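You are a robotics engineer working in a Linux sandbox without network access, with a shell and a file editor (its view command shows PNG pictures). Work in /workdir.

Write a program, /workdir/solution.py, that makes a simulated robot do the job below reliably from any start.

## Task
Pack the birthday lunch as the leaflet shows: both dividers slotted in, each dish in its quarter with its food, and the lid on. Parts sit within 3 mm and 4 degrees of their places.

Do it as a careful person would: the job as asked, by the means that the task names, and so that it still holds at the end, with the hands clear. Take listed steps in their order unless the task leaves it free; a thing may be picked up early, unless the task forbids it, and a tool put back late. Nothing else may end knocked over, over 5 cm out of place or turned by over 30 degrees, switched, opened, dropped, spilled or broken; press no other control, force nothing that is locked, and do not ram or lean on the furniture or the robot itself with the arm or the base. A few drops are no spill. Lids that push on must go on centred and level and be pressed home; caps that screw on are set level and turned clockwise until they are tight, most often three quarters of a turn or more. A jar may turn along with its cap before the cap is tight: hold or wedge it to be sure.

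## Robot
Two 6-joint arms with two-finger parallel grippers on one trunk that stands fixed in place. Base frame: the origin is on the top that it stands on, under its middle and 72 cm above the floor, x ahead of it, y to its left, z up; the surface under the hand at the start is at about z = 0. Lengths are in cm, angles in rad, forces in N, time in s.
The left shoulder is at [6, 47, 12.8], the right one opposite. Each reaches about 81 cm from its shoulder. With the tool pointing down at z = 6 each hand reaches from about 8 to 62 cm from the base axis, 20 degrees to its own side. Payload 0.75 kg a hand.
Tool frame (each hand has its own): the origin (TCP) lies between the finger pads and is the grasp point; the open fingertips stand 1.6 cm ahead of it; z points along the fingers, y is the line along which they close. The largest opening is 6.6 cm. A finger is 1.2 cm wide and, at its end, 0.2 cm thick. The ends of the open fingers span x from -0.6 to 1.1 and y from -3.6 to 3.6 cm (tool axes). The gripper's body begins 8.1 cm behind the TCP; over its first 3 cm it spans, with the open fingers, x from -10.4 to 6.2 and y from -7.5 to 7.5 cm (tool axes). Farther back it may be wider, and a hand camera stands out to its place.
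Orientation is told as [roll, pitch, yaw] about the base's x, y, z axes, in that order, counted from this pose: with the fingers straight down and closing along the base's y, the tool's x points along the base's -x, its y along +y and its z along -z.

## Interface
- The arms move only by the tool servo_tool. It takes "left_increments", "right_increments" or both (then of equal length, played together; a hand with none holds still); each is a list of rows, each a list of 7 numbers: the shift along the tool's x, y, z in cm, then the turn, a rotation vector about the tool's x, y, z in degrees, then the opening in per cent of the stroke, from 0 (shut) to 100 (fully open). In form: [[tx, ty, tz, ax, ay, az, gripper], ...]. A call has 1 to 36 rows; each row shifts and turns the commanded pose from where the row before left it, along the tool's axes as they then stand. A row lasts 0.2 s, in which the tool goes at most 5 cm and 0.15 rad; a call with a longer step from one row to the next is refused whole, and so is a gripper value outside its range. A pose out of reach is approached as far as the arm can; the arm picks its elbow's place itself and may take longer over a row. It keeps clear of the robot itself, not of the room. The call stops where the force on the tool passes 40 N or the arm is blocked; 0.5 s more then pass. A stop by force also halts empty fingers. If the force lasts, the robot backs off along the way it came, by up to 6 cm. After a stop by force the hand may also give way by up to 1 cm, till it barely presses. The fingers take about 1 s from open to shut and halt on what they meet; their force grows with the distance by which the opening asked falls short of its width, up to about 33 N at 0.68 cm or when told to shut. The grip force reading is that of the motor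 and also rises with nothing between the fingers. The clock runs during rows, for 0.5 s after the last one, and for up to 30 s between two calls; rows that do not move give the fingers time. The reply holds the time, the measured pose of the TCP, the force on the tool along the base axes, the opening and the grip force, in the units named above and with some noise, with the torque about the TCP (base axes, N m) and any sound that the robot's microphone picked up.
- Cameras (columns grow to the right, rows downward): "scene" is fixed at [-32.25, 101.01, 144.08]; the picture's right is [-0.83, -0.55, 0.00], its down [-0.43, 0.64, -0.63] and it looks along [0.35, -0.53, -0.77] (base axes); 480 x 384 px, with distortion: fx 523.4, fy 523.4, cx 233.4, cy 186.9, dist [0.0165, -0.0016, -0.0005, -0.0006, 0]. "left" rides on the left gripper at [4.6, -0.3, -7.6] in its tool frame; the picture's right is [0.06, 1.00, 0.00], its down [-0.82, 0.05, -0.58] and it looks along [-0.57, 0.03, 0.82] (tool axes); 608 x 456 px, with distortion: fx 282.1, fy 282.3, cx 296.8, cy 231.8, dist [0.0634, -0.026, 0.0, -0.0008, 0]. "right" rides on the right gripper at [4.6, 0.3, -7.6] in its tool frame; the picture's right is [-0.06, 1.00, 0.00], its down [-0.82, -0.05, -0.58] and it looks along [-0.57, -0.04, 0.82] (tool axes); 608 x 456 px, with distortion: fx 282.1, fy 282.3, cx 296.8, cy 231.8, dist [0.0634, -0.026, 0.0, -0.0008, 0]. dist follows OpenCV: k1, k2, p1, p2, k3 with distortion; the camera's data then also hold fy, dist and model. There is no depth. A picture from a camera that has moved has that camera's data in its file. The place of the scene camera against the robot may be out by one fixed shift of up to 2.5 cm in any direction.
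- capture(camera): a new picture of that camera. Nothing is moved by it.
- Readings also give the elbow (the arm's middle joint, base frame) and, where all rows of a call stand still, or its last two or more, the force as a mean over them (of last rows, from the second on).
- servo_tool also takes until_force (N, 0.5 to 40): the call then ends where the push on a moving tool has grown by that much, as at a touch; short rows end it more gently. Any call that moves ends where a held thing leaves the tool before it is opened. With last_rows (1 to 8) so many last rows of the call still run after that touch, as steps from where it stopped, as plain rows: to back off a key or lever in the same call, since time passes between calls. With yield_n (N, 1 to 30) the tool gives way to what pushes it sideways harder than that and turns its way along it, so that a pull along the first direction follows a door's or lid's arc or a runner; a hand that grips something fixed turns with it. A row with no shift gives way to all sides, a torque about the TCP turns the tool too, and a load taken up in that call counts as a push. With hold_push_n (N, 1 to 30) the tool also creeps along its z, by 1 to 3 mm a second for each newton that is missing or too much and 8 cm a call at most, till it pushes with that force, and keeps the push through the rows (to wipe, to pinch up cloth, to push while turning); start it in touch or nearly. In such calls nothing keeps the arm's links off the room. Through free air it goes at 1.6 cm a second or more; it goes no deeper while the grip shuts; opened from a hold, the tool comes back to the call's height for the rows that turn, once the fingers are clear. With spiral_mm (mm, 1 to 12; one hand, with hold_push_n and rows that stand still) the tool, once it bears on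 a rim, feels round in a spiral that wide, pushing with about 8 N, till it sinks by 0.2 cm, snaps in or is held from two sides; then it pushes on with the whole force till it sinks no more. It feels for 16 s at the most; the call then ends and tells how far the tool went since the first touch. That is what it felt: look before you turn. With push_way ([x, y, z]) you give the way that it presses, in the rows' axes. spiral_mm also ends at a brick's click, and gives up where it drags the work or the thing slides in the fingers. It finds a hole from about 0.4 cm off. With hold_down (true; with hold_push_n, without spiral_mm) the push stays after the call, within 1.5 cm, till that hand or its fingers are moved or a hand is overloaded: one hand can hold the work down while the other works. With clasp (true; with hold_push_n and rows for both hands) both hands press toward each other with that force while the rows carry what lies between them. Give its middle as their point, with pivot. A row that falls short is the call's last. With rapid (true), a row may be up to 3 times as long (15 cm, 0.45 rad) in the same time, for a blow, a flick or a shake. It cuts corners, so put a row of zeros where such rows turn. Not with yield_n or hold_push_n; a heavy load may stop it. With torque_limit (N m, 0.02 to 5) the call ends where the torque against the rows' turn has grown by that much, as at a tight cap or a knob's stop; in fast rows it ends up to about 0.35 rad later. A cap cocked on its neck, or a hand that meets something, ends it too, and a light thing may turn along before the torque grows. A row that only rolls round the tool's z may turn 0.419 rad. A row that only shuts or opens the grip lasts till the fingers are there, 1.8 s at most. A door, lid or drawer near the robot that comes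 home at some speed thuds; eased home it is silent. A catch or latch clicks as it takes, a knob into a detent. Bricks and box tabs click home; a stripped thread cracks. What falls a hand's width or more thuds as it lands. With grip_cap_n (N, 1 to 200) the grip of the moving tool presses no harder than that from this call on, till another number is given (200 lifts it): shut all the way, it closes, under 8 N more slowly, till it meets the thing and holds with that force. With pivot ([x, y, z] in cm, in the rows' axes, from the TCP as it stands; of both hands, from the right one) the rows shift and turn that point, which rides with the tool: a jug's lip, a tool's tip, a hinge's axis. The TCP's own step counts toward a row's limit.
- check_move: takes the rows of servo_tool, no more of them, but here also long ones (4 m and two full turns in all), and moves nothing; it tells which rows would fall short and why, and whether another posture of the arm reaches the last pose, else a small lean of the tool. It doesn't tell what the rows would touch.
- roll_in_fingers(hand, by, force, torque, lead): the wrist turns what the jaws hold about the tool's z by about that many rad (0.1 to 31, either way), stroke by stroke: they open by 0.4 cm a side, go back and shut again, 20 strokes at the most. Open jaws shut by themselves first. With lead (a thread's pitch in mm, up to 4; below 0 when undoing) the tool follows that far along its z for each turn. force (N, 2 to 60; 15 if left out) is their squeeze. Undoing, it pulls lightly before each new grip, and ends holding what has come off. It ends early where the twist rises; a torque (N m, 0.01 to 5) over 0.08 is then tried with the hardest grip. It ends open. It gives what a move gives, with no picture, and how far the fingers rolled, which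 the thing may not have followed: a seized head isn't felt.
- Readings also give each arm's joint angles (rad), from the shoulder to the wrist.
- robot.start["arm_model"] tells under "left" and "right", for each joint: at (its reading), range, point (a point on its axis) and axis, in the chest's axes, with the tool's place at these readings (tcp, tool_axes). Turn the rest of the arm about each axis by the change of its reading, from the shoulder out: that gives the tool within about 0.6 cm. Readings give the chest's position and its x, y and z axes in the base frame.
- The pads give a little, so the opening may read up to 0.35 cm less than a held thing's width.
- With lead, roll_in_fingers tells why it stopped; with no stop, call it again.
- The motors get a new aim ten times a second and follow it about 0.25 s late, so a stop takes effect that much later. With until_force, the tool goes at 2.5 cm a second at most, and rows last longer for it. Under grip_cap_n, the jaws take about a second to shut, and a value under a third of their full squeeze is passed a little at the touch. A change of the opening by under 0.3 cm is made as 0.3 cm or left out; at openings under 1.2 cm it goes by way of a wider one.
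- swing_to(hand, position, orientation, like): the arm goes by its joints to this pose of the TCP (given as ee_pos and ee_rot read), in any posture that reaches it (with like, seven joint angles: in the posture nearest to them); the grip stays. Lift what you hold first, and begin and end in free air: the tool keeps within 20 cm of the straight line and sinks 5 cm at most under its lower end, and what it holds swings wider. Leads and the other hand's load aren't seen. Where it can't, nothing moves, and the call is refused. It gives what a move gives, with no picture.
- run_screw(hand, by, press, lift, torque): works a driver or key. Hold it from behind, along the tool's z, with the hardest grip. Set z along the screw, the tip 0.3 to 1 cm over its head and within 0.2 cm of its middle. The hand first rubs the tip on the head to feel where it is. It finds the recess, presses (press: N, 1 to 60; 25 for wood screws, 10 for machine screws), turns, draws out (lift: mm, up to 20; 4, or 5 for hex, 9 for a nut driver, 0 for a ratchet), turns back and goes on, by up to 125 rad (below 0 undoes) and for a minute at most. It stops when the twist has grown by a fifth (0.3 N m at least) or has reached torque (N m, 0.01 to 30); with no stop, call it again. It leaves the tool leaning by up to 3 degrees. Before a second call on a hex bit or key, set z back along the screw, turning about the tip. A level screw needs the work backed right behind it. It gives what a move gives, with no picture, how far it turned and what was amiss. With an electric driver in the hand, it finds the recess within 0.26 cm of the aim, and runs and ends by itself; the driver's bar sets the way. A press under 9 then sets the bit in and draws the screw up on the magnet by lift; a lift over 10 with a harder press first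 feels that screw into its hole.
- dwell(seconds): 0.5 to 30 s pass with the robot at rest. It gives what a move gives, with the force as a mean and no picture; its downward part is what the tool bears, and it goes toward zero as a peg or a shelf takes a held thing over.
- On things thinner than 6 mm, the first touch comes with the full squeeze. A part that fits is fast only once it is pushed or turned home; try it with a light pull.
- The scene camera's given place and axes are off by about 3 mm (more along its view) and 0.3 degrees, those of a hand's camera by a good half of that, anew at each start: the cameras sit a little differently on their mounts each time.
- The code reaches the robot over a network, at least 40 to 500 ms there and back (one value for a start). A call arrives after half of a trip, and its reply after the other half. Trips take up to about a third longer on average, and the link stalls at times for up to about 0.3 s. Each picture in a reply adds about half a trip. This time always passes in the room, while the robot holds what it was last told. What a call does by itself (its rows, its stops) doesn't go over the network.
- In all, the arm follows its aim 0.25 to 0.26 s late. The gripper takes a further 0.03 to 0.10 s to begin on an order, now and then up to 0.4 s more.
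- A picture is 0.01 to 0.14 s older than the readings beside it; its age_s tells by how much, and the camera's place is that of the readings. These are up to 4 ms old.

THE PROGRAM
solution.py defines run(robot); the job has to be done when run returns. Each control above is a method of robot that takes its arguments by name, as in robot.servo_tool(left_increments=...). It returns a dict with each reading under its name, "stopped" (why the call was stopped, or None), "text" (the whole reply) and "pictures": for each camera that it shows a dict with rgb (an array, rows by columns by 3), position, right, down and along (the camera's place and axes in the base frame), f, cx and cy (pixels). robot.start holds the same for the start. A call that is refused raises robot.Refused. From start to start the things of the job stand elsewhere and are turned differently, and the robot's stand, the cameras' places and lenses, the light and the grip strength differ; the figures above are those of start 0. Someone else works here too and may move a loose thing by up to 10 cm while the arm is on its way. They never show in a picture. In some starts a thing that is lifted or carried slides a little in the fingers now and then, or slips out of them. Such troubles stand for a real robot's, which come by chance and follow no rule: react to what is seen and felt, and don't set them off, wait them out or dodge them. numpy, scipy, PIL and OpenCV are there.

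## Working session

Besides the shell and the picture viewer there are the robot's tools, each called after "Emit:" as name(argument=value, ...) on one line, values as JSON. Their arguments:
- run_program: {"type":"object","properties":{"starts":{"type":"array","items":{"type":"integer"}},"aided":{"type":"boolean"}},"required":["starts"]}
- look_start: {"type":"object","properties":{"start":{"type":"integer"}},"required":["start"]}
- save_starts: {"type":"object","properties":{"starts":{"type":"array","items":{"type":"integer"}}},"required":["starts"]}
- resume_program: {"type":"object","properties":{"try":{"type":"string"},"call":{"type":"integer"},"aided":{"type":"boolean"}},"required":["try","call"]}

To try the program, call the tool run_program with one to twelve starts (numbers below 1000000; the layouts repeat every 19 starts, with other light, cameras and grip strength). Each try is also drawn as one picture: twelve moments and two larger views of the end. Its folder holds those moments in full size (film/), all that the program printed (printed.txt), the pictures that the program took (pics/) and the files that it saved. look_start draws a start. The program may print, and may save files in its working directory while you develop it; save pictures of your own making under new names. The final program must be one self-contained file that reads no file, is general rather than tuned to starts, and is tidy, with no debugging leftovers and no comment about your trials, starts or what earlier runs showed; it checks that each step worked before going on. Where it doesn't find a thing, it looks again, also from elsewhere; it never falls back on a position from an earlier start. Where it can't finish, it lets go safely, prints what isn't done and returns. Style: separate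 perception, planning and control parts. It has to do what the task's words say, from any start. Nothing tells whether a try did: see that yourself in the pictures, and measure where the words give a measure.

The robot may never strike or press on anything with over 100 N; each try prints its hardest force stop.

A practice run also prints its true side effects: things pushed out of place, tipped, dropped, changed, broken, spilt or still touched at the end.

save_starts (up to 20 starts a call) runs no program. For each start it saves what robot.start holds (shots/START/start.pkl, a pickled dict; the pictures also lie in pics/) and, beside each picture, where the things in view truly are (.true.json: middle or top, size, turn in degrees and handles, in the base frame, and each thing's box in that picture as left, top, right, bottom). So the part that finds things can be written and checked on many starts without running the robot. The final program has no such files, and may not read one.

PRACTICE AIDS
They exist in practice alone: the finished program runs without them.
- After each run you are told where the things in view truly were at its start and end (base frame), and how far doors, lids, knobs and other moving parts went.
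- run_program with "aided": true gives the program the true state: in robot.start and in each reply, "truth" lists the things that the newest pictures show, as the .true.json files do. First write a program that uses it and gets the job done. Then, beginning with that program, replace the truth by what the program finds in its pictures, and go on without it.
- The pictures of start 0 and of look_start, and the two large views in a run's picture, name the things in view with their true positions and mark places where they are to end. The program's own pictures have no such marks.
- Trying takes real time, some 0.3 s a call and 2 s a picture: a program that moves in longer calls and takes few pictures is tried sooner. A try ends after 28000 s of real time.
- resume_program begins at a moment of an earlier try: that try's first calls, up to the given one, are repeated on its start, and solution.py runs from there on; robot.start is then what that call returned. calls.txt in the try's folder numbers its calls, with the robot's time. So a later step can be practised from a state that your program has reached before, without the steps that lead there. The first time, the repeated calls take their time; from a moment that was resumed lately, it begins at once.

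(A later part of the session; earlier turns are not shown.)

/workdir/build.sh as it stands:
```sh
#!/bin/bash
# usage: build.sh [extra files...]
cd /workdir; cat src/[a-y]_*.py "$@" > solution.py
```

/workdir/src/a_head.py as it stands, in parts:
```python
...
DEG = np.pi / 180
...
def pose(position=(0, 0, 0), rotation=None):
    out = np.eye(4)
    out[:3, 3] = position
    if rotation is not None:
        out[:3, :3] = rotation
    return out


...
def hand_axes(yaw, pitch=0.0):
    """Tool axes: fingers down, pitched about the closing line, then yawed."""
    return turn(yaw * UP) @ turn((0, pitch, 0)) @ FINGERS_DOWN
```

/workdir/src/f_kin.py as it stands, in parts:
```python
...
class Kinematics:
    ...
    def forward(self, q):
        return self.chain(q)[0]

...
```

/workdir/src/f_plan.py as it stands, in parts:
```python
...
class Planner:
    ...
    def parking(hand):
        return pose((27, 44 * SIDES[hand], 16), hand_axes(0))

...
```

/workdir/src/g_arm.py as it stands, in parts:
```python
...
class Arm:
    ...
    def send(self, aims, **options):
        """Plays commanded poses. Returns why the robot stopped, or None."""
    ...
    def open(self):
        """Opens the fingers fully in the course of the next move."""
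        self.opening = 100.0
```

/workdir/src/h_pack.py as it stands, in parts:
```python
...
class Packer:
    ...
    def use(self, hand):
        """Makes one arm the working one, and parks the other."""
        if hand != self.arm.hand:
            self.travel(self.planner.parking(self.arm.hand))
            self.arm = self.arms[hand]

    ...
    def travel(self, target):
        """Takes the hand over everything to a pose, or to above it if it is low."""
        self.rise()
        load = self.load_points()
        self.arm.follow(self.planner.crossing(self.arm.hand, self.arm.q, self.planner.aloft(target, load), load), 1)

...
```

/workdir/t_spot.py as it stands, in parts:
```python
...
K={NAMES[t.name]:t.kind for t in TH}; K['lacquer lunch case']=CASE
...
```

Emit:
run_program(starts=[19,24], aided=true)

```text
start 19: the program ran to its end; ended at 1537 s after 1144 calls; force stops 0; side effects: none; picture: runs/014_start19/film.png
truly, at the start (base frame, cm): lacquer lunch case middle [27.2, -3.6, 2.8], turned -88.0 degrees; long divider middle [29.5, -20.0, 2.8], turned 0.0 degrees; short divider middle [29.5, -24.4, 2.8], turned 0.0 degrees; blue oblong dish middle [44.2, 35.3, 1.8], turned -102.0 degrees; green oblong dish middle [41.6, 23.1, 1.8], turned -102.0 degrees; white round dish middle [35.4, 33.1, 2.2], turned -102.0 degrees; pink round dish middle [32.8, 20.8, 2.2], turned -102.0 degrees; grilled salmon piece middle [25.5, 39.8, 1.8], turned -102.0 degrees; omelette slice middle [22.4, 39.8, 2.0], turned 169.0 degrees; omelette slice middle [19.3, 25.5, 2.0], turned 138.0 degrees; simmered pumpkin piece middle [32.0, 41.5, 2.3], turned -102.0 degrees; moulded rice middle [26.6, 31.4, 2.4], turned -156.0 degrees; lacquer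 lid middle [30.5, -38.5, 1.5], turned 0.0 degrees; cypress serving board middle [33.0, 29.5, 0.4], turned -102.0 degrees; birthday lunch leaflet middle [56.2, -1.8, 13.3], turned -92.0 degrees; divider stand middle [29.5, -22.2, 1.0], turned 0.0 degrees
truly, at the end (base frame, cm): lacquer lunch case middle [27.3, -3.9, 2.8], turned -88.0 degrees; long divider middle [27.3, -3.8, 2.6], turned -88.0 degrees; short divider middle [27.4, -3.9, 2.6], turned 2.0 degrees; blue oblong dish middle [31.9, 2.2, 1.6], turned 91.0 degrees; green oblong dish middle [22.9, -9.7, 1.6], turned 90.0 degrees; white round dish middle [32.1, -9.3, 2.0], turned -178.0 degrees; pink round dish middle [22.5, 1.8, 2.0], turned 163.0 degrees; grilled salmon piece middle [32.0, 2.2, 2.0], turned -87.0 degrees; omelette slice middle [23.0, -7.8, 2.2], turned -88.0 degrees; omelette slice middle [23.0, -11.6, 2.2], turned -89.0 degrees; simmered pumpkin piece middle [32.2, -9.6, 2.5], turned 3.0 degrees; moulded rice middle [22.5, 1.8, 2.6], turned -16.0 degrees; lacquer lid middle [30.5, -38.5, 1.5], turned 0.0 degrees; cypress serving board middle [33.0, 29.5, 0.4], turned -102.0 degrees; divider stand middle [29.4, -22.4, 1.0], turned 0.0 degrees
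short divider: the short divider did not go all the way down
green dish: the green dish is not where it was seen
green dish: the green dish was not found
green dish: the green dish was not found
green dish: the green dish was not found
green dish: the green dish was not found
green dish: the green dish was not found
STOPPED the green dish could not be put in its place
calls 1144 t 1536.7

start 24: the program ran to its end; ended at 1730 s after 1332 calls; force stops 2, the hardest at 40 N; side effects: none; picture: runs/014_start24/film.png
truly, at the start (base frame, cm): lacquer lunch case middle [28.0, -5.0, 2.8], turned -90.0 degrees; long divider middle [28.3, -24.8, 2.8], turned 1.0 degrees; short divider middle [28.3, -29.2, 2.8], turned 1.0 degrees; blue oblong dish middle [44.2, 30.3, 1.8], turned -102.0 degrees; green oblong dish middle [41.6, 18.1, 1.8], turned -102.0 degrees; white round dish middle [35.4, 28.1, 2.2], turned -102.0 degrees; pink round dish middle [32.8, 15.8, 2.2], turned -102.0 degrees; grilled salmon piece middle [25.3, 39.0, 1.8], turned -178.0 degrees; omelette slice middle [16.4, 36.3, 1.2], turned 128.0 degrees; omelette slice middle [15.3, 19.2, 1.2], turned -83.0 degrees; simmered pumpkin piece middle [32.0, 36.5, 2.3], turned -102.0 degrees; moulded rice middle [28.5, 22.6, 2.4], turned -102.0 degrees; lacquer lid middle [30.5, -43.5, 1.5], turned 0.0 degrees; cypress serving board middle [33.0, 24.5, 0.4], turned -102.0 degrees; birthday lunch leaflet middle [55.9, -5.3, 13.3], turned -91.0 degrees; divider stand middle [28.3, -27.0, 1.0], turned 1.0 degrees
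truly, at the end (base frame, cm): lacquer lunch case middle [28.2, -5.4, 2.8], turned -90.0 degrees; simmered pumpkin piece middle [33.0, -11.2, 2.5], turned -87.0 degrees; lacquer lid middle [28.1, -5.4, 6.4], turned 90.0 degrees; divider stand middle [28.3, -27.4, 1.0], turned 0.0 degrees; cypress serving board middle [33.0, 24.5, 0.4], turned -102.0 degrees
long divider: the long divider did not go all the way down
long divider: the long divider did not go all the way down
short divider: the short divider did not go all the way down
short divider: the right arm stopped: stopped in row 1 (right hand): the force on the tool passed its limit at 40 N (the readings are from after the stop); the commanded pose is now the measured one
short divider: the right arm stopped: stopped in row 3 (right hand): the force on the tool passed its limit at 40 N (the readings are from after the stop); the commanded pose is now the measured one
omelette: the fingers closed on 0.0 cm instead of the omelette
omelette: the omelette lies elsewhere than it was seen
packed
calls 1332 t 1730.3
```

```bash
cd /workdir; grep -v "rim True" runs/014_start19/events.txt | cut -c1-165 | head -120
```

```text
36 locate long divider r 0.65/0.98 (29.79 -20.06 0.68 y1.2 t0.1) true(29.5 -20.0 0.8 y0.0 t0)
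46   took r goal cost 0.5 pitch 0 w 0.43
47   inhand 0.80 [-0.09 -0.03 -0.01  0.06 -0.04  0.08] true(29.5 -20.0 7.2 y0.0 t0) (29.47 -20.04 7.07 y1.0 t0.2)
49   inhand 0.51 [-0.1   0.   -0.01 -0.06 -0.07  0.03] true(27.3 -9.8 7.3 y-89.0 t0) (27.46 -9.56 7.24 y-87.4 t0.3)
58   inhand 0.61 [-0.02  0.01 -0.    0.27 -0.03  0.02] true(27.3 -3.8 6.0 y-88.0 t4) (27.40 -3.30 6.71 y-87.6 t3.5)
66   pressed (27.13 -3.59 0.58 y-87.6 t0.2) [ 1.3 -0.6  0.9] stopped in row 12 (right hand): the force on the tool changed by as much as was asked; the commanded pos
73 seated long divider r 0.75/0.97 (27.34 -3.73 0.94 y-87.6 t0.6) true(27.2 -4.0 0.6 y-88.0 t0)
73   home True [0.05 0.34 0.15 0.56] (-0.04 0.03 0.94 y0.1 t0.6)
77 locate short divider r 0.72/1.00 (29.69 -24.36 0.82 y0.7 t0.1) true(29.5 -24.5 0.8 y0.0 t0)
90   took r goal cost 0.7 pitch 0 w 0.4
91   inhand 0.94 [-0.17 -0.02 -0.02  0.23 -0.07  0.02] true(29.5 -24.6 7.1 y0.0 t0) (29.70 -24.41 7.08 y0.4 t0.2)
93   inhand 0.86 [-0.03 -0.   -0.   -0.27 -0.   -0.03] true(29.2 -3.7 7.2 y2.0 t0) (29.17 -3.59 7.24 y2.3 t0.1)
104   inhand 0.88 [-0.01 -0.   -0.    0.07 -0.    0.05] true(27.4 -3.8 6.4 y1.0 t4) (27.21 -3.59 7.11 y1.9 t4.3)
118 !! short divider: the short divider did not go all the way down
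121   inhand 0.29 [-0.    0.04  0.01  0.15  0.03  0.05] true(27.3 -3.7 6.1 y2.0 t10) (27.23 -3.60 8.07 y2.5 t1.5)
134 locate short divider r 0.75/0.96 (29.56 -24.47 0.86 y0.5 t0.0) true(29.3 -24.6 0.8 y0.0 t0)
145   took r goal cost 0.9 pitch 6 w 0.4
146   inhand 0.94 [-0.19 -0.02 -0.01  0.18 -0.04  0.08] true(29.3 -24.6 7.1 y0.0 t0) (29.53 -24.40 7.21 y0.2 t0.5)
148   inhand 0.89 [-0.02 -0.01 -0.   -0.04  0.   -0.04] true(21.5 -3.8 6.8 y2.0 t1) (21.57 -3.70 6.91 y2.4 t0.6)
154   inhand 0.88 [-0.    0.   -0.   -0.05 -0.   -0.  ] true(27.4 -3.8 6.0 y2.0 t4) (27.23 -3.64 6.77 y2.3 t4.2)
162   pressed (27.25 -3.73 0.67 y2.4 t0.3) [-0.3 -1.2 -0.3] stopped in row 11 (right hand): the force on the tool changed by as much as was asked; the commanded pose
169 seated short divider r 0.62/0.95 (27.29 -3.80 0.76 y2.4 t0.1) true(27.3 -3.9 0.6 y2.0 t0)
169   home True [0.09 0.16 0.16 0.08] (0.01 -0.09 0.76 y90.2 t0.1)
174 locate pink dish l 0.72/0.83 (32.57 20.98 0.89 y8.5 t0.0) true(32.8 20.8 0.8 y-102.0 t0)
187   took l goal cost 0.0 pitch 0 w 5.8
188   inhand 0.84 [ 0.09  0.01 -0.14 -0.05 -0.17 -0.04] true(32.9 20.8 7.1 y-102.0 t0) (32.69 20.89 7.33 y6.6 t0.3)
190   inhand 0.84 [ 0.01  0.   -0.05 -0.36 -0.02  0.04] true(30.4 -0.3 9.7 y164.0 t0) (30.38 -0.29 9.92 y-87.4 t0.4)
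195   inhand 0.85 [ 0.01  0.   -0.   -0.25  0.24  0.18] true(22.4 1.8 2.3 y164.0 t0) (22.48 1.78 2.46 y-87.7 t0.2)
210 locate pink dish l 0.84/0.81 (22.54 1.53 0.74 y-87.7 t0.0) true(22.5 1.5 0.6 y164.0 t0)
210   home False [0.35 0.14 0.   0.03] (-5.50 -4.57 0.74 y0.0 t0.0)
220   took l goal cost 0.0 pitch 0 w 5.8
221   inhand 0.96 [-0.03  0.    0.    0.17  0.01  0.02] true(22.4 1.6 7.0 y164.0 t0) (22.33 1.64 7.21 y-87.5 t0.4)
223   inhand 0.96 [-0.    0.    0.    0.01 -0.01  0.01] true(22.2 -0.1 10.1 y163.0 t0) (22.13 -0.11 10.24 y-87.9 t0.3)
226   inhand 0.99 [-0.   -0.   -0.    0.04 -0.11 -0.01] true(22.5 1.8 2.5 y163.0 t0) (22.57 1.86 2.77 y-87.8 t0.4)
236 locate pink dish l 0.85/0.84 (22.43 1.91 0.77 y-87.1 t0.0) true(22.4 1.9 0.6 y164.0 t0)
236   home True [0.06 0.17 0.   0.04] (-5.88 -4.72 0.77 y0.7 t0.0)
240 locate white dish l 0.71/0.83 (35.04 33.21 1.08 y0.0 t0.0) true(35.4 33.1 0.8 y-102.0 t0)
252   took l relay cost 5.0 pitch 0 w 5.8
253   inhand 0.74 [ 0.11  0.01 -0.02 -0.26 -0.26 -0.08] true(35.5 33.2 6.8 y-102.0 t0) (35.13 33.33 7.20 y-0.5 t0.4)
264 locate white dish r 0.93/0.93 (11.56 -0.18 0.17 y1.8 t0.0) true(11.5 -0.1 0.0 y-107.0 t0)
279   took r goal cost 0.0 pitch 0 w 5.7
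280   inhand 0.89 [-0.03 -0.   -0.05  0.5  -0.16  0.07] true(11.6 -0.1 7.0 y-108.0 t0) (11.64 -0.18 7.22 y0.8 t0.2)
282   inhand 0.87 [ 0.01  0.   -0.02  0.11  0.09 -0.16] true(26.5 -7.6 7.1 y179.0 t0) (26.55 -7.49 7.36 y-72.9 t0.4)
286   inhand 0.87 [-0.    0.   -0.    0.03 -0.01 -0.16] true(32.2 -9.4 2.5 y179.0 t1) (32.25 -9.27 2.76 y-72.6 t0.9)
295 locate white dish r 0.88/0.87 (32.23 -9.47 0.75 y-73.0 t0.0) true(32.1 -9.6 0.6 y179.0 t0)
295   home True [0.05 0.15 0.   0.03] (5.87 4.70 0.75 y14.8 t0.0)
300 locate green dish l 0.66/0.79 (41.39 23.33 0.83 y78.3 t0.1) true(41.6 23.1 0.8 y-102.0 t0)
310   took l goal cost 5.3 pitch 13 w 0.22
311   inhand 0.60 [ 0.16  0.13  0.37 -7.83  2.78  2.48] true(41.4 23.0 6.2 y-102.0 t10) (40.93 23.18 6.76 y78.0 t8.7)
314   inhand 0.83 [-0.01  0.01  0.19 -4.39 -2.44  0.61] true(18.7 -9.8 9.4 y94.0 t9) (18.93 -9.90 10.09 y-85.5 t11.9)
320   inhand 0.71 [ 0.07  0.01 -0.05  1.57 -1.46 -1.37] true(22.9 -9.8 1.1 y94.0 t9) (23.19 -9.68 1.65 y-84.6 t10.0)
320   rim False (27.31 -3.78 0.00 y-87.9 t0.0)
336 locate green dish l 0.51/0.84 (22.99 -10.30 0.63 y93.3 t0.1) true(22.8 -10.1 0.6 y93.0 t0)
336   home False [0.55 0.03 1.24 0.07] (6.36 -4.58 0.63 y-178.8 t0.1)
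341 locate green dish r 0.60/0.92 (22.97 -9.97 0.63 y93.8 t0.1) true(22.8 -10.1 0.6 y93.0 t0)
355   took r goal cost 4.5 pitch 7 w 0.22
356   inhand 0.55 [-0.16  0.05  0.27 -5.77  0.49  0.74] true(22.7 -10.0 6.6 y93.0 t9) (22.87 -9.98 6.91 y92.3 t5.0)
359   inhand 0.57 [ 0.15  0.07  0.02 -0.9  -0.18 -1.21] true(24.8 -15.7 6.9 y-88.0 t10) (25.10 -15.57 7.39 y-87.1 t6.8)
364   inhand 0.71 [-0.01  0.01 -0.06  0.26 -1.16 -0.05] true(23.0 -9.8 2.1 y-89.0 t10) (23.25 -9.70 2.67 y-88.1 t6.6)
374 locate green dish r 0.62/0.92 (23.09 -9.73 0.63 y91.5 t0.1) true(23.0 -9.8 0.6 y-89.0 t0)
374   home False [0.23 0.03 0.7  0.06] (5.78 -4.49 0.63 y179.3 t0.1)
385   took r goal cost 3.6 pitch 7 w 0.22
386   inhand 0.56 [ 0.06  0.09  0.34 -7.95  0.    0.33] true(23.1 -9.7 6.5 y-89.0 t9) (23.17 -9.73 6.98 y90.6 t7.0)
389   inhand 0.68 [ 0.02  0.07 -0.01 -0.55 -0.12 -1.26] true(25.1 -15.8 7.2 y92.0 t10) (25.41 -15.65 7.86 y-87.4 t9.0)
392   inhand 0.75 [-0.01  0.01 -0.1  -0.31 -1.12 -0.03] true(23.0 -9.6 1.9 y91.0 t10) (23.33 -9.54 2.58 y-88.7 t9.2)
392   rim False (27.36 -3.77 0.00 y-87.9 t0.0)
402 locate green dish r 0.59/0.92 (23.05 -9.62 0.62 y91.1 t0.1) true(23.0 -9.7 0.6 y90.0 t0)
402   home True [0.22 0.02 1.12 0.09] (5.69 -4.55 0.62 y178.9 t0.1)
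407 locate blue dish l 0.56/0.77 (43.76 35.48 0.97 y78.3 t0.0) true(44.2 35.3 0.8 y-102.0 t0)
415   took l goal cost 2.0 pitch 4 w 0.22
416   inhand 0.80 [-0.12 -0.15  0.4   7.99 -0.27  0.08] true(44.3 35.2 6.1 y-102.0 t8) (43.99 35.35 6.93 y78.7 t7.3)
419   inhand 0.71 [-0.02 -0.14  0.28  5.75  1.26 -0.14] true(29.7 4.1 6.1 y91.0 t11) (29.31 4.18 7.24 y-88.0 t13.8)
425   inhand 0.52 [-0.19 -0.01  0.01  0.15  0.48 -0.06] true(31.8 2.2 0.7 y91.0 t11) (31.48 2.13 1.80 y-87.9 t14.0)
425   rim False (27.39 -3.79 0.00 y-87.8 t0.0)
436 locate blue dish l 0.79/0.77 (31.87 2.26 0.76 y91.7 t0.1) true(31.9 2.2 0.6 y91.0 t0)
436   home True [0.07 0.16 0.63 0.06] (-5.86 4.77 0.76 y179.4 t0.1)
440 locate omelette l 0.87/1.00 (19.01 25.50 0.85 y139.4 t0.0) true(19.3 25.5 0.8 y138.0 t0)
449   took l relay cost 5.7 pitch 0 w 2.7
450   inhand 0.81 [-0.08 -0.    0.03 -0.15  0.12 -0.29] true(19.3 25.7 7.1 y138.0 t1) (18.94 25.72 7.17 y139.3 t0.6)
463 locate omelette r 0.90/0.97 (11.46 0.06 0.04 y89.7 t0.0) true(11.5 0.2 0.0 y89.0 t0)
474   took r goal cost 0.5 pitch 0 w 2.64
475   inhand 0.74 [-0.    0.    0.03  0.24  0.14  0.93] true(11.3 0.0 7.1 y89.0 t0) (11.40 -0.12 7.12 y88.8 t0.5)
477   inhand 0.83 [ 0.   -0.01  0.02  0.25  0.16  0.18] true(19.2 -5.7 10.2 y-88.0 t0) (19.18 -5.78 10.16 y-87.9 t0.4)
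481   inhand 0.77 [-0.01  0.01  0.01  0.17  0.12 -0.09] true(23.1 -11.6 3.2 y-87.0 t0) (23.13 -11.56 3.19 y-87.1 t0.8)
490 locate omelette r 0.84/0.94 (23.30 -11.63 1.04 y-87.2 t0.0) true(23.2 -11.6 1.0 y-87.0 t0)
490   home False [0.27 0.04 0.49 0.02] (7.67 -4.38 1.04 y0.5 t0.0)
499   took r goal cost 0.5 pitch 0 w 2.64
500   inhand 0.77 [-0.17  0.    0.05  0.28  0.09  0.42] true(23.1 -11.7 7.1 y-88.0 t0) (23.12 -11.67 7.15 y-87.7 t0.4)
502   inhand 0.81 [-0.   -0.01  0.02  0.29  0.09  0.69] true(18.9 -5.6 10.2 y-88.0 t0) (18.86 -5.64 10.17 y-88.6 t0.6)
505   inhand 0.75 [-0.01  0.    0.01  0.17  0.11 -0.01] true(23.0 -11.7 3.2 y-87.0 t0) (23.04 -11.74 3.21 y-87.5 t1.1)
521 locate omelette r 0.84/0.95 (23.21 -11.65 1.02 y-86.9 t0.0) true(23.1 -11.7 1.0 y-87.0 t0)
521   home False [0.16 0.02 0.74 0.02] (7.69 -4.48 1.02 y0.7 t0.0)
529   took r goal cost 0.5 pitch 0 w 2.64
530   inhand 0.81 [-0.16  0.    0.02  0.22  0.07  0.13] true(23.2 -11.7 7.1 y-88.0 t0) (23.22 -11.73 7.12 y-87.8 t0.3)
532   inhand 0.82 [ 0.   -0.01  0.01  0.23  0.09  0.34] true(19.1 -5.6 10.2 y-88.0 t0) (19.06 -5.62 10.15 y-87.9 t0.4)
536   inhand 0.76 [-0.01  0.    0.01  0.16  0.05  0.16] true(23.1 -11.7 3.1 y-87.0 t0) (23.09 -11.74 3.04 y-87.8 t0.5)
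550 locate omelette r 0.86/0.95 (23.39 -11.66 1.02 y-87.2 t0.0) true(23.3 -11.7 1.0 y-88.0 t0)
550   home False [0.32 0.02 0.47 0.01] (7.73 -4.31 1.02 y0.5 t0.0)
559   took r goal cost 0.5 pitch 0 w 2.7
560   inhand 0.86 [-0.17  0.    0.01  0.21  0.17 -0.06] true(23.2 -11.6 7.4 y-88.0 t0) (23.27 -11.50 7.44 y-87.6 t0.3)
562   inhand 0.88 [ 0.   -0.01  0.01  0.11  0.21  0.25] true(19.1 -5.7 10.2 y-88.0 t0) (19.10 -5.68 10.18 y-87.7 t0.4)
566   inhand 0.83 [-0.01  0.01  0.01  0.12  0.17 -0.46] true(23.2 -11.7 3.0 y-88.0 t0) (23.18 -11.62 3.02 y-86.9 t0.6)
582 locate omelette r 0.84/0.95 (23.21 -11.55 1.03 y-88.4 t0.0) true(23.1 -11.6 1.0 y-89.0 t0)
582   home True [0.19 0.03 0.77 0.02] (7.61 -4.50 1.03 y-0.8 t0.0)
587 locate omelette l 0.74/1.00 (21.96 39.77 0.88 y169.9 t0.0) true(22.4 39.8 0.8 y169.0 t0)
605   took l goal cost 5.9 pitch 12 w 3.6
606   inhand 0.74 [-0.04  0.03  0.01 -0.1   0.69  0.45] true(22.6 39.4 7.2 y169.0 t0) (22.09 39.48 7.25 y169.2 t0.2)
608   inhand 0.85 [-0.   -0.02  0.02  0.08  0.4  -0.34] true(24.0 -7.9 6.4 y-88.0 t2) (24.05 -7.83 6.42 y-88.0 t0.3)
615   inhand 0.84 [-0.01  0.01  0.02  0.    0.16 -0.1 ] true(22.8 -7.8 2.8 y-88.0 t2) (22.82 -7.71 2.81 y-87.5 t0.1)
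631 locate omelette l 0.82/1.00 (22.88 -7.90 1.04 y-87.5 t0.0) true(22.8 -7.9 1.0 y-88.0 t0)
631   home False [0.18 0.04 0.1  0.01] (3.93 -4.67 1.04 y0.1 t0.0)
637 locate omelette r 0.92/0.94 (22.84 -7.90 1.04 y-87.5 t0.0) true(22.8 -7.9 1.0 y-88.0 t0)
652   took r goal cost 4.7 pitch 6 w 2.64
653   inhand 0.80 [-0.14  0.    0.    0.13  0.29  0.4 ] true(22.9 -7.9 7.4 y-88.0 t1) (22.94 -7.87 7.41 y-88.0 t0.8)
655   inhand 0.78 [-0.01 -0.02  0.01 -0.09  0.43  0.01] true(18.8 -5.5 10.6 y-88.0 t0) (18.84 -5.47 10.60 y-87.3 t1.0)
660   inhand 0.80 [-0.01  0.01  0.02  0.15  0.24 -0.11] true(23.1 -7.7 3.2 y-88.0 t1) (23.12 -7.70 3.14 y-87.4 t0.4)
672 locate omelette r 0.86/0.94 (23.11 -7.69 1.03 y-88.0 t0.0) true(23.0 -7.7 1.0 y-88.0 t0)
672   home False [0.2  0.03 0.41 0.01] (3.75 -4.43 1.03 y-0.4 t0.0)
689   took r goal cost 3.0 pitch 0 w 2.7
690   inhand 0.87 [-0.18 -0.    0.02  0.22  0.14 -0.11] true(23.0 -7.8 7.0 y-88.0 t0) (22.95 -7.75 7.00 y-87.4 t0.1)
```

```bash
cd /workdir && grep -v "rim True" runs/014_start24/events.txt | cut -c1-190 | head -48
```

```text
36 locate long divider r 0.63/0.97 (28.70 -24.95 1.51 y0.3 t0.2) true(28.3 -24.8 0.8 y1.0 t0)
47   took r goal cost 0.5 pitch 0 w 0.39
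48   inhand 0.85 [ 0.09  0.01  0.02 -0.02  0.1   0.06] true(28.3 -25.0 6.4 y0.0 t1) (29.42 -25.14 7.10 y0.3 t1.1)
50   inhand 0.28 [ 0.04 -0.25 -0.    0.26 -0.    2.56] true(28.0 -10.3 6.5 y-89.0 t0) (28.37 -11.32 7.18 y-92.2 t0.4)
60   inhand 0.20 [ 0.05 -0.25  0.   -0.49  0.    5.51] true(28.0 -4.0 5.3 y-90.0 t4) (28.38 -4.95 6.65 y-95.7 t3.4)
74 !! long divider: the long divider did not go all the way down
77   inhand 0.30 [ 0.   -0.01  0.   -0.14 -0.01  0.25] true(27.8 -4.1 5.7 y-90.0 t13) (27.97 -5.36 8.19 y-90.3 t0.6)
95 locate long divider r 0.73/0.99 (28.31 -25.07 0.90 y0.6 t0.0) true(28.1 -24.9 0.8 y0.0 t0)
112   took r goal cost 0.7 pitch 6 w 0.39
113   inhand 0.88 [-0.05 -0.   -0.01 -0.21 -0.02 -0.08] true(28.0 -25.2 7.0 y0.0 t0) (28.29 -25.40 7.16 y0.4 t0.0)
115   inhand 0.33 [-0.02  0.01 -0.   -0.13 -0.01  0.14] true(27.8 -13.1 6.7 y-90.0 t1) (27.97 -13.28 6.87 y-89.8 t0.9)
127   inhand 0.35 [-0.03  0.01 -0.    0.21 -0.02  0.17] true(28.0 -4.7 5.9 y-90.0 t4) (28.14 -4.77 6.77 y-89.9 t3.8)
141   pressed (28.21 -5.18 0.72 y-90.1 t0.4) [-0.2  0.4  0. ] stopped in row 11 (right hand): the force on the tool changed by as much as was asked; the commanded pose now lies on the row's 
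148 seated long divider r 0.65/0.98 (28.19 -5.26 1.10 y-89.9 t0.3) true(27.9 -5.1 0.6 y-90.0 t0)
148   home False [0.05 0.5  0.08 0.27] (0.05 0.00 1.10 y-0.1 t0.3)
160   took r goal cost 0.7 pitch 6 w 0.39
161   inhand 0.19 [ 0.06  0.07  0.   -0.4  -0.    5.38] true(27.9 -4.9 6.7 y-90.0 t0) (28.01 -5.29 7.32 y-95.1 t0.8)
163   inhand 0.41 [-0.02  0.    0.    0.07 -0.    0.05] true(28.1 -13.1 6.5 y-90.0 t1) (28.25 -13.46 7.13 y-89.7 t0.2)
169   inhand 0.23 [ 0.08  0.07  0.   -0.42 -0.    5.63] true(27.9 -4.8 5.5 y-90.0 t3) (28.04 -5.05 6.66 y-95.6 t3.8)
183 !! long divider: the long divider did not go all the way down
186   inhand 0.38 [-0.03  0.    0.    0.02  0.01  0.06] true(27.9 -5.1 7.9 y-90.0 t0) (28.10 -5.36 8.48 y-89.9 t0.7)
198 seated long divider r 0.63/1.00 (28.05 -5.76 0.68 y-89.8 t0.4) true(27.8 -5.3 0.6 y-90.0 t0)
198   home True [0.42 0.08 0.05 0.39] (0.41 -0.04 0.68 y0.0 t0.4)
203 locate short divider r 0.71/0.94 (28.65 -29.70 0.96 y0.7 t0.1) true(28.3 -29.6 0.8 y1.0 t0)
212   took r goal cost 0.7 pitch 0 w 0.39
213   inhand 0.89 [ 0.03 -0.03  0.01  0.32 -0.01  0.01] true(28.3 -29.7 6.7 y0.0 t0) (28.36 -29.84 6.99 y0.2 t0.5)
215   inhand 0.78 [ 0.    0.02 -0.01  0.09 -0.02  0.12] true(32.0 -5.2 9.7 y0.0 t0) (31.96 -5.29 10.00 y-0.2 t0.2)
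226   inhand 0.82 [ 0.   -0.   -0.01 -0.01 -0.01  0.04] true(28.0 -5.2 5.9 y0.0 t4) (28.23 -5.43 6.63 y0.2 t4.4)
236   pressed (28.02 -5.28 0.83 y0.2 t0.4) [-1.7 -1.   0.3] stopped in row 12 (right hand): the force on the tool changed by as much as was asked; the commanded pose now lies on the row's li
243 seated short divider r 0.62/1.00 (28.05 -5.32 1.01 y0.4 t0.3) true(28.0 -5.2 0.6 y0.0 t0)
243   home False [0.05 0.41 0.02 0.3 ] (-0.03 -0.05 1.01 y90.0 t0.3)
255   took r goal cost 0.7 pitch 0 w 0.39
256   inhand 0.58 [-0.01 -0.01  0.    0.45  0.02  0.04] true(27.8 -5.4 6.5 y0.0 t0) (28.02 -5.56 7.01 y-0.1 t0.7)
258   inhand 0.56 [ 0.   -0.    0.01 -0.06  0.03  0.04] true(30.0 -5.4 6.7 y0.0 t0) (30.20 -5.60 7.21 y0.1 t0.7)
268   inhand 0.61 [-0.17  0.   -0.   -0.04 -0.04 -0.05] true(27.7 -5.5 5.5 y0.0 t4) (27.70 -5.57 6.64 y0.3 t4.6)
282 !! short divider: the short divider did not go all the way down
285   inhand 0.58 [ 0.01  0.    0.01 -0.    0.04 -0.03] true(27.9 -5.4 7.7 y-1.0 t0) (28.02 -5.53 8.21 y-0.4 t0.1)
295 !! short divider: the right arm stopped: stopped in row 1 (right hand): the force on the tool passed its limit at 40 N (the readings are from after the stop); the commanded pose is now t
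298   inhand 0.40 [ 0.   -0.02 -0.   -0.17  0.02 -0.06] true(28.1 -5.2 6.5 y0.0 t6) (28.27 -5.21 7.42 y0.7 t2.8)
300 !! short divider: the right arm stopped: stopped in row 3 (right hand): the force on the tool passed its limit at 40 N (the readings are from after the stop); the commanded pose is now t
303   inhand 0.79 [-0.16  0.02 -0.01  0.15 -0.09  0.32] true(28.1 -5.5 7.8 y-1.0 t0) (28.10 -5.59 7.85 y-0.6 t0.8)
317 seated short divider r 0.59/0.91 (28.34 -5.45 0.85 y0.1 t0.6) true(28.1 -5.3 0.6 y0.0 t0)
317   home True [0.07 0.25 0.07 0.62] (-0.07 0.02 0.85 y89.9 t0.6)
322 locate pink dish l 0.71/0.84 (33.21 15.71 0.89 y3.1 t0.0) true(32.8 15.8 0.8 y-102.0 t0)
333   took l goal cost 0.0 pitch 0 w 5.77
334   inhand 0.74 [-0.08  0.02  0.17 -0.2   0.41  0.08] true(32.7 15.9 6.8 y-102.0 t0) (33.11 15.54 6.76 y3.7 t1.0)
337   inhand 0.62 [ 0.07  0.03 -0.1   1.8   0.25 -0.2 ] true(29.2 -3.5 6.7 y165.0 t1) (29.32 -3.60 6.83 y-89.5 t2.1)
343   inhand 0.66 [-0.   -0.03 -0.01  0.38  0.41  0.13] true(23.3 0.6 2.4 y165.0 t1) (23.37 0.56 2.49 y-89.4 t2.4)
```

Emit:
save_starts(starts=[19,24])

```text
shots/19: start.pkl, pics/000_scene.true.json, pics/000_right.true.json, pics/000_left.true.json
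shots/24: start.pkl, pics/000_scene.true.json, pics/000_right.true.json, pics/000_left.true.json
```

```bash
cd /workdir && sed -n '479,488p;503,519p' runs/014_start19/texts.txt | cut -c1-105; grep -v "rim True" runs/014_start24/events.txt | grep -E "home|!!|seated|pressed" | cut -c1-130 | tail -42
```

```text
479 servo_tool right t=669.0 pos=[23.04, -12.19, 9.94] F=[0.7, 1.2, -1.8] w=2.64 ff=4.3 | right joints al
480 servo_tool right t=670.3 pos=[23.02, -12.05, 6.06] F=[0.7, -0.1, 0.7] w=2.64 ff=4.1 | right joints al
481 capture right t=None pos=None F=None w=None ff=None | taken
482 servo_tool right t=671.7 pos=[22.99, -12.05, 4.75] F=[0.2, 1.0, 1.1] w=2.64 ff=4.0 | right joints all
483 servo_tool right t=672.6 pos=[23.07, -12.11, 4.71] F=[-0.5, 0.0, 1.0] w=2.64 ff=3.9 | right joints al
484 servo_tool right t=673.9 pos=[23.11, -12.12, 3.87] F=[-0.8, 1.0, -0.2] w=2.64 ff=3.6 | right joints a
485 servo_tool right t=675.2 pos=[23.06, -12.16, 3.67] F=[0.0, 0.5, 0.1] w=3.44 ff=0.1 | right joints all
486 servo_tool right t=676.5 pos=[23.11, -12.04, 8.68] F=[-1.0, -0.5, -1.8] w=3.44 ff=0.1 | right joints 
487 servo_tool right t=678.0 pos=[19.56, -14.66, 8.73] F=[1.7, 3.5, -0.5] w=6.54 ff=0.1 | right joints al
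488 capture right t=None pos=None F=None w=None ff=None | taken
503 servo_tool right t=696.2 pos=[23.0, -12.09, 10.02] F=[1.5, 3.3, -0.9] w=2.64 ff=4.5 | right joints al
504 servo_tool right t=697.5 pos=[22.93, -12.21, 6.06] F=[0.8, -0.1, 0.9] w=2.64 ff=4.2 | right joints al
505 capture right t=None pos=None F=None w=None ff=None | taken
506 servo_tool right t=698.8 pos=[22.96, -12.14, 4.84] F=[-0.2, -0.4, 0.4] w=2.64 ff=4.2 | right joints a
507 servo_tool right t=699.6 pos=[22.95, -12.15, 4.81] F=[0.8, 0.9, 0.5] w=2.64 ff=4.4 | right joints all
508 servo_tool right t=700.5 pos=[23.11, -12.15, 5.02] F=[0.8, -0.9, -2.2] w=2.64 ff=4.4 | right joints a
509 servo_tool right t=701.4 pos=[23.18, -12.07, 4.95] F=[-0.6, -0.7, 0.3] w=2.64 ff=4.3 | right joints a
510 servo_tool right t=702.3 pos=[23.09, -12.26, 4.73] F=[0.2, -2.5, -0.4] w=2.64 ff=4.3 | right joints a
511 servo_tool right t=703.2 pos=[22.99, -12.17, 4.92] F=[0.5, -0.1, -2.5] w=2.64 ff=4.7 | right joints a
512 servo_tool right t=704.0 pos=[23.01, -12.17, 5.0] F=[1.7, 3.5, -1.3] w=2.64 ff=4.7 | right joints all
513 servo_tool right t=704.9 pos=[23.05, -12.22, 4.87] F=[0.3, 0.6, 0.4] w=2.64 ff=5.0 | right joints all
514 servo_tool right t=705.8 pos=[23.07, -12.2, 4.76] F=[-0.8, -1.4, 0.3] w=2.64 ff=4.8 | right joints al
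515 servo_tool right t=707.1 pos=[22.99, -12.13, 3.86] F=[0.0, 0.4, 0.4] w=2.64 ff=4.5 | right joints all
516 servo_tool right t=708.2 pos=[23.06, -12.07, 3.78] F=[0.4, 0.9, 1.0] w=3.44 ff=0.0 | right joints all
517 servo_tool right t=709.3 pos=[22.94, -12.22, 8.62] F=[-0.4, 0.1, -1.6] w=3.44 ff=0.1 | right joints a
518 servo_tool right t=710.8 pos=[19.55, -14.6, 8.74] F=[0.4, 2.6, -0.7] w=6.6 ff=0.1 | right joints allo
519 capture right t=None pos=None F=None w=None ff=None | taken
295 !! short divider: the right arm stopped: stopped in row 1 (right hand): the force on the tool passed its limit at 40 N (the re
300 !! short divider: the right arm stopped: stopped in row 3 (right hand): the force on the tool passed its limit at 40 N (the re
317 seated short divider r 0.59/0.91 (28.34 -5.45 0.85 y0.1 t0.6) true(28.1 -5.3 0.6 y0.0 t0)
317   home True [0.07 0.25 0.07 0.62] (-0.07 0.02 0.85 y89.9 t0.6)
359   home False [0.22 0.1  0.   0.03] (-5.84 -4.94 0.70 y86.9 t0.0)
398   home True [0.08 0.15 0.   0.02] (-5.82 -4.64 0.75 y29.0 t0.0)
456   home True [0.09 0.15 0.   0.02] (5.87 4.79 0.75 y13.3 t0.0)
499   home False [0.07 0.06 2.54 0.11] (5.78 -4.67 0.66 y2.5 t0.1)
535   home True [0.04 0.06 1.36 0.06] (5.85 -4.74 0.66 y-178.6 t0.1)
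569   home False [0.21 0.07 0.68 0.07] (-5.85 4.52 0.67 y179.3 t0.1)
596   home False [0.21 0.06 0.5  0.04] (-5.78 4.51 0.66 y-179.5 t0.0)
629   home True [0.22 0.06 0.57 0.03] (-5.75 4.51 0.66 y-179.4 t0.0)
671 !! omelette: the fingers closed on 0.0 cm instead of the omelette
676 !! omelette: the omelette lies elsewhere than it was seen
712   home False [0.19 0.02 2.32 0.01] (7.97 -4.87 0.98 y-2.3 t0.0)
741   home True [0.13 0.01 0.54 0.01] (7.91 -4.84 0.99 y-0.5 t0.0)
779   home False [0.21 0.04 0.66 0.02] (3.77 -4.53 1.04 y-0.7 t0.0)
817   home False [0.16 0.02 0.19 0.03] (3.99 -4.67 1.02 y-0.2 t0.0)
842   home True [0.12 0.05 0.13 0.02] (3.90 -4.83 1.05 y-0.1 t0.0)
881   home True [0.1  0.05 0.26 0.02] (-5.69 4.63 1.05 y0.3 t0.0)
920   home False [0.24 0.1  0.01 0.04] (-5.92 -4.90 1.10 y144.0 t0.0)
957   home False [0.69 0.13 0.93 0.03] (-6.51 -4.71 1.13 y143.1 t0.0)
986   home False [0.38 0.08 1.61 0.04] (-5.44 -4.70 1.08 y142.4 t0.0)
1027   home False [0.44 0.11 1.74 0.06] (-5.98 -5.09 1.11 y142.3 t0.1)
1065   home True [0.26 0.11 0.93 0.06] (-5.97 -4.89 1.11 y143.1 t0.1)
1123   home False [0.29 0.12 1.14 0.02] (6.14 4.77 1.12 y88.9 t0.0)
1161   home False [0.26 0.08 0.08 0.  ] (6.06 4.61 1.08 y89.9 t0.0)
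1190   home True [0.08 0.07 3.05 0.02] (5.87 4.83 1.07 y93.1 t0.0)
1194   home False [0.28 0.14 0.   0.02] (-5.93 -4.98 0.74 y30.2 t0.0)
1228   home True [0.1  0.15 0.   0.04] (-5.89 -4.65 0.75 y90.3 t0.0)
1232   home True [0.18 0.17 0.   0.04] (5.99 4.66 0.77 y12.8 t0.0)
1236   home True [0.08 0.08 0.58 0.04] (5.86 -4.65 0.68 y-179.4 t0.0)
1240   home True [0.19 0.04 0.57 0.03] (-5.75 4.54 0.64 y-179.4 t0.0)
1244   home True [0.09 0.03 1.28 0.01] (7.90 -4.75 0.97 y-1.3 t0.0)
1248   home True [0.16 0.03 0.25 0.01] (3.90 -4.84 1.03 y0.2 t0.0)
1252   home True [0.1  0.04 0.22 0.01] (-5.69 4.62 1.04 y0.2 t0.0)
1256   home False [ 0.12  0.1  31.36  0.05] (-5.88 -4.56 1.10 y112.6 t0.0)
1293   home True [0.27 0.09 1.01 0.04] (-5.62 -4.54 1.09 y-73.0 t0.0)
1297   home True [0.16 0.09 2.81 0.  ] (5.86 4.85 1.09 y92.8 t0.0)
1324   pressed (28.58 -5.57 5.01 y89.8 t0.1) [ 0.  -1.4 -2. ] stopped in row 3 (right hand): the force on the tool changed by as m
1331 seated lid r 0.70/0.73 (28.53 -5.42 4.95 y89.8 t0.2) true(28.1 -5.4 4.9 y90.0 t0)
1331   home True [0.07 0.05 0.1  0.19] (-0.05 -0.05 4.95 y179.9 t0.2)
```

```bash
cd /workdir && sed -n '194,207p' runs/014_start19/texts.txt | cut -c1-95; grep -E "^(19[0-9]|20[0-9]|210) " runs/014_start19/events.txt | cut -c1-150;  sed -n '926,957p' runs/014_start24/texts.txt | cut -c1-95;  grep -E "^9[2-5][0-9] " runs/014_start24/events.txt | cut -c1-150; head -c 600 runs/014_start19/calls.txt
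```

```text
194 servo_tool left t=279.1 pos=[21.75, 1.14, 5.06] F=[0.3, -0.7, 0.5] w=5.8 ff=29.1 | left joi
195 capture left t=None pos=None F=None w=None ff=None | taken
196 servo_tool left t=280.4 pos=[21.76, 1.07, 3.96] F=[0.4, -0.1, 1.2] w=5.8 ff=29.5 | left joi
197 servo_tool left t=281.3 pos=[21.77, 0.72, 4.21] F=[0.2, 0.4, -2.6] w=5.8 ff=28.4 | left joi
198 servo_tool left t=282.1 pos=[21.65, 0.97, 4.38] F=[0.9, -3.7, -1.1] w=5.8 ff=29.0 | left jo
199 servo_tool left t=283.0 pos=[21.62, 1.06, 3.95] F=[-0.2, 3.4, -0.7] w=5.8 ff=29.2 | left jo
200 servo_tool left t=283.9 pos=[21.68, 1.04, 4.16] F=[0.5, -0.1, -2.5] w=5.8 ff=28.6 | left jo
201 servo_tool left t=284.8 pos=[21.75, 0.99, 4.22] F=[1.0, -3.3, -1.6] w=5.8 ff=28.6 | left jo
202 servo_tool left t=285.7 pos=[21.83, 0.9, 4.23] F=[1.6, -2.3, -1.4] w=5.8 ff=28.5 | left joi
203 servo_tool left t=286.6 pos=[21.79, 0.97, 4.14] F=[1.6, -4.5, -1.2] w=5.8 ff=29.1 | left jo
204 servo_tool left t=288.0 pos=[21.85, 0.88, 3.31] F=[0.3, 0.5, 12.1] w=5.8 ff=28.6 | left joi
205 servo_tool left t=289.3 pos=[21.82, 0.98, 2.99] F=[-0.5, 0.8, 0.8] w=6.6 ff=0.0 | left join
206 servo_tool left t=290.6 pos=[21.79, 1.01, 8.36] F=[-0.1, -0.1, -1.9] w=6.6 ff=0.0 | left jo
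207 servo_tool left t=292.0 pos=[17.84, -2.57, 8.37] F=[-1.1, 3.1, -0.4] w=6.6 ff=0.0 | left jo
190   inhand 0.84 [ 0.01  0.   -0.05 -0.36 -0.02  0.04] true(30.4 -0.3 9.7 y164.0 t0) (30.38 -0.29 9.92 y-87.4 t0.4)
195   inhand 0.85 [ 0.01  0.   -0.   -0.25  0.24  0.18] true(22.4 1.8 2.3 y164.0 t0) (22.48 1.78 2.46 y-87.7 t0.2)
210 locate pink dish l 0.84/0.81 (22.54 1.53 0.74 y-87.7 t0.0) true(22.5 1.5 0.6 y164.0 t0)
210   home False [0.35 0.14 0.   0.03] (-5.50 -4.57 0.74 y0.0 t0.0)
926 servo_tool left t=1204.4 pos=[22.79, 1.39, 6.12] F=[-1.5, 3.1, -0.5] w=4.21 ff=0.0 | left j
927 servo_tool left t=1205.3 pos=[22.86, 1.31, 6.16] F=[-0.9, 2.6, -0.3] w=4.21 ff=0.0 | left j
928 servo_tool left t=1206.1 pos=[22.92, 1.43, 6.23] F=[2.0, -4.0, 0.3] w=4.21 ff=0.0 | left jo
929 servo_tool left t=1207.4 pos=[23.1, 1.41, 4.67] F=[0.9, -0.2, 1.0] w=4.21 ff=0.1 | left joi
930 servo_tool left t=1208.3 pos=[23.09, 1.43, 4.63] F=[0.5, -3.3, 0.0] w=4.21 ff=0.0 | left jo
931 servo_tool left t=1209.4 pos=[22.98, 1.43, 4.64] F=[1.4, -4.4, 0.4] w=3.98 ff=0.1 | left jo
932 servo_tool left t=1210.8 pos=[22.73, 1.37, 4.67] F=[0.6, -1.9, -1.5] w=4.1 ff=0.1 | left jo
933 servo_tool left t=1212.0 pos=[22.73, 1.38, 4.69] F=[0.5, -1.3, -1.2] w=3.59 ff=3.3 | left j
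934 servo_tool left t=1213.7 pos=[22.69, 1.15, 10.73] F=[-0.4, 0.0, -2.3] w=3.59 ff=3.5 | left 
935 capture left t=None pos=None F=None w=None ff=None | taken
936 servo_tool left t=1215.5 pos=[28.88, -0.49, 13.71] F=[-1.5, 4.6, -1.6] w=3.59 ff=4.1 | left
937 capture left t=None pos=None F=None w=None ff=None | taken
938 servo_tool left t=1217.2 pos=[22.67, 1.4, 10.77] F=[1.4, -4.1, -0.5] w=3.59 ff=3.9 | left j
939 servo_tool left t=1218.2 pos=[22.77, 1.31, 10.77] F=[0.0, 3.6, -1.3] w=3.59 ff=3.6 | left j
940 servo_tool left t=1219.5 pos=[22.87, 1.5, 6.91] F=[0.6, -1.1, 0.0] w=3.59 ff=4.1 | left joi
941 capture left t=None pos=None F=None w=None ff=None | taken
942 servo_tool left t=1221.0 pos=[23.0, 1.43, 5.64] F=[0.1, -0.9, 1.1] w=3.59 ff=3.0 | left joi
943 servo_tool left t=1221.9 pos=[22.93, 1.45, 5.42] F=[-0.7, -0.9, 0.9] w=3.59 ff=3.1 | left j
944 servo_tool left t=1222.8 pos=[22.95, 1.38, 5.4] F=[1.0, -2.3, -1.8] w=3.59 ff=3.4 | left jo
945 servo_tool left t=1223.7 pos=[22.92, 1.3, 5.65] F=[1.1, -4.4, -1.1] w=3.59 ff=4.0 | left jo
946 servo_tool left t=1224.5 pos=[22.87, 1.32, 5.42] F=[-0.6, 2.4, 0.0] w=3.59 ff=3.0 | left jo
947 servo_tool left t=1225.4 pos=[22.94, 1.46, 5.69] F=[0.7, -1.1, -1.3] w=3.59 ff=3.0 | left j
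948 servo_tool left t=1226.2 pos=[22.97, 1.44, 5.59] F=[0.9, -0.7, 1.4] w=3.59 ff=3.6 | left jo
949 servo_tool left t=1227.1 pos=[22.86, 1.32, 5.47] F=[-1.1, 2.8, -0.4] w=3.59 ff=3.8 | left j
950 servo_tool left t=1228.0 pos=[22.94, 1.3, 5.65] F=[0.7, -3.7, -1.0] w=3.59 ff=3.4 | left jo
951 servo_tool left t=1229.4 pos=[23.06, 1.6, 4.69] F=[-0.9, 1.5, 3.2] w=3.63 ff=3.2 | left joi
952 servo_tool left t=1231.1 pos=[23.06, 1.6, 4.69] F=[0.4, 0.3, 0.1] w=4.21 ff=0.1 | left join
953 servo_tool left t=1232.2 pos=[23.18, 1.73, 8.45] F=[-0.5, 0.3, -1.8] w=4.21 ff=0.0 | left j
954 servo_tool left t=1233.6 pos=[18.94, -0.88, 8.39] F=[-0.4, 3.5, -0.7] w=6.59 ff=0.2 | left 
955 capture left t=None pos=None F=None w=None ff=None | taken
956 servo_tool left t=1235.1 pos=[23.63, 3.83, 8.63] F=[1.3, -4.3, 0.5] w=6.59 ff=0.0 | left jo
957 capture left t=None pos=None F=None w=None ff=None | taken
920 locate rice l 0.82/0.97 (23.71 0.49 1.10 y53.9 t0.0) true(23.2 0.5 1.0 y126.0 t0)
920   home False [0.24 0.1  0.01 0.04] (-5.92 -4.90 1.10 y144.0 t0.0)
934   took l goal cost 3.8 pitch 12 w 3.59
935   inhand 0.69 [ 0.09 -0.01  0.08  0.08  0.32 -0.01] true(23.1 0.3 7.1 y126.0 t0) (23.55 0.22 7.17 y53.9 t0.4)
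937   inhand 0.67 [ 0.    0.    0.02  0.03  0.04 -0.11] true(29.4 -1.3 10.0 y126.0 t0) (29.81 -1.38 10.12 y54.2 t0.2)
941   inhand 0.73 [-0.   -0.01 -0.01  0.05 -0.06 -0.04] true(23.3 0.6 3.2 y126.0 t0) (23.73 0.59 3.27 y53.9 t0.4)
957 locate rice l 0.83/0.99 (23.89 1.08 1.13 y53.0 t0.0) true(23.4 1.1 1.0 y125.0 t0)
957   home False [0.69 0.13 0.93 0.03] (-6.51 -4.71 1.13 y143.1 t0.0)
1 0.9 s swing_to
2 3.6 s servo_tool
3 4.5 s swing_to
4 6.3 s servo_tool
5 6.5 s capture
6 8.5 s servo_tool
7 8.7 s capture
8 10.9 s servo_tool
9 11.1 s capture
10 13.1 s servo_tool
11 15.6 s servo_tool
12 15.8 s capture
13 17.8 s servo_tool
14 18.0 s capture
15 20.2 s servo_tool
16 20.4 s capture
17 23.6 s servo_tool
18 23.8 s capture
19 27.4 s servo_tool
20 27.6 s capture
21 31.6 s servo_tool
22 31.8 s capture
23 34.6 s servo_tool
24 37.8 s servo_tool
25 37.9 s capture
26 46.1 s servo_tool
27 47.8 s servo_tool
28 48.0 s capture
29 56.2 s servo_tool
30 57.7 s servo_tool
31 57.8 s capture
32 64
```

```bash
cd /workdir && cat > x3.py <<'EOF'
def main(pk):
    out=[]; rng=np.random.default_rng(1)
    for hand,P,yaw in (('left',(22.5,2,8),-90),('right',(32,-9,8),0)):
        pk.use(hand); a=pk.arm; pk.travel(pose(P,hand_axes(yaw*DEG))); K=a.kinematics; q0=a.q.copy()
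        def go(tag,cmds):
            a.send([K.forward(q0+c) for c in cmds]); out.append((hand,tag,np.array(cmds),a.q-q0,a.force,PX.t))
        sc=np.array([.6,1.5,1,1.5,1.5,1])*1e-3; mid=np.array([0,-6,0,0,0,0])*1e-3
        for k in list(range(0,16))+list(range(16,-16,-1))+list(range(-16,10)): go('stair',[mid+sc*k])
        for k in range(4): go('wait',[mid+sc*10]*5)
        dz=np.array([1.5,13,5.5,4,4.5,2])*1e-3
        for amp in (1.5,2.5):
          for hold in (1,2):
            for k in range(6):
                c=mid+rng.normal(0,3e-3,6); go('pre',[c+rng.choice([-1,1],6)*2.5*dz])
                go(f'dither{amp}_{hold}',[c+dz*amp*s*(-1)**i for i,s in enumerate(np.linspace(1,.25,10)) for _ in range(hold)]+[c])
        pk.travel(pk.planner.parking(hand))
    pickle.dump(out,open('sys.pkl','wb'))
EOF
./build.sh dev.py x3.py
```

```text
(no output)
```

Emit:
run_program(starts=[24])

```text
start 24: the program ran to its end; ended at 390 s after 262 calls; force stops 0; side effects: none; picture: runs/016_start24/film.png
truly, at the start (base frame, cm): lacquer lunch case middle [28.0, -5.0, 2.8], turned -90.0 degrees; long divider middle [28.3, -24.8, 2.8], turned 1.0 degrees; short divider middle [28.3, -29.2, 2.8], turned 1.0 degrees; blue oblong dish middle [44.2, 30.3, 1.8], turned -102.0 degrees; green oblong dish middle [41.6, 18.1, 1.8], turned -102.0 degrees; white round dish middle [35.4, 28.1, 2.2], turned -102.0 degrees; pink round dish middle [32.8, 15.8, 2.2], turned -102.0 degrees; grilled salmon piece middle [25.3, 39.0, 1.8], turned -178.0 degrees; omelette slice middle [16.4, 36.3, 1.2], turned 128.0 degrees; omelette slice middle [15.3, 19.2, 1.2], turned -83.0 degrees; simmered pumpkin piece middle [32.0, 36.5, 2.3], turned -102.0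 degrees; moulded rice middle [28.5, 22.6, 2.4], turned -102.0 degrees; lacquer lid middle [30.5, -43.5, 1.5], turned 0.0 degrees; cypress serving board middle [33.0, 24.5, 0.4], turned -102.0 degrees; birthday lunch leaflet middle [55.9, -5.3, 13.3], turned -91.0 degrees; divider stand middle [28.3, -27.0, 1.0], turned 1.0 degrees
truly, at the end (base frame, cm): lacquer lunch case middle [29.5, -10.5, 2.8], turned -90.0 degrees; long divider middle [28.3, -24.8, 2.8], turned 1.0 degrees; short divider middle [28.3, -29.2, 2.8], turned 1.0 degrees; blue oblong dish middle [44.2, 30.3, 1.8], turned -102.0 degrees; green oblong dish middle [41.6, 18.1, 1.8], turned -102.0 degrees; white round dish middle [35.4, 28.1, 2.2], turned -102.0 degrees; pink round dish middle [32.8, 15.8, 2.2], turned -102.0 degrees; grilled salmon piece middle [25.3, 39.0, 1.8], turned -178.0 degrees; omelette slice middle [16.4, 36.3, 1.2], turned 128.0 degrees; omelette slice middle [15.3, 19.2, 1.2], turned -83.0 degrees; simmered pumpkin piece middle [32.0, 36.5, 2.3], turned -102.0 degrees; moulded rice middle [28.5, 22.6, 2.4], turned -102.0 degrees; lacquer lid middle [30.5, -43.5, 1.5], turned 0.0 degrees; divider stand middle [28.3, -27.0, 1.0], turned 1.0 degrees; cypress serving board middle [33.0, 24.5, 0.4], turned -102.0 degrees
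calls 262 t 389.7
```

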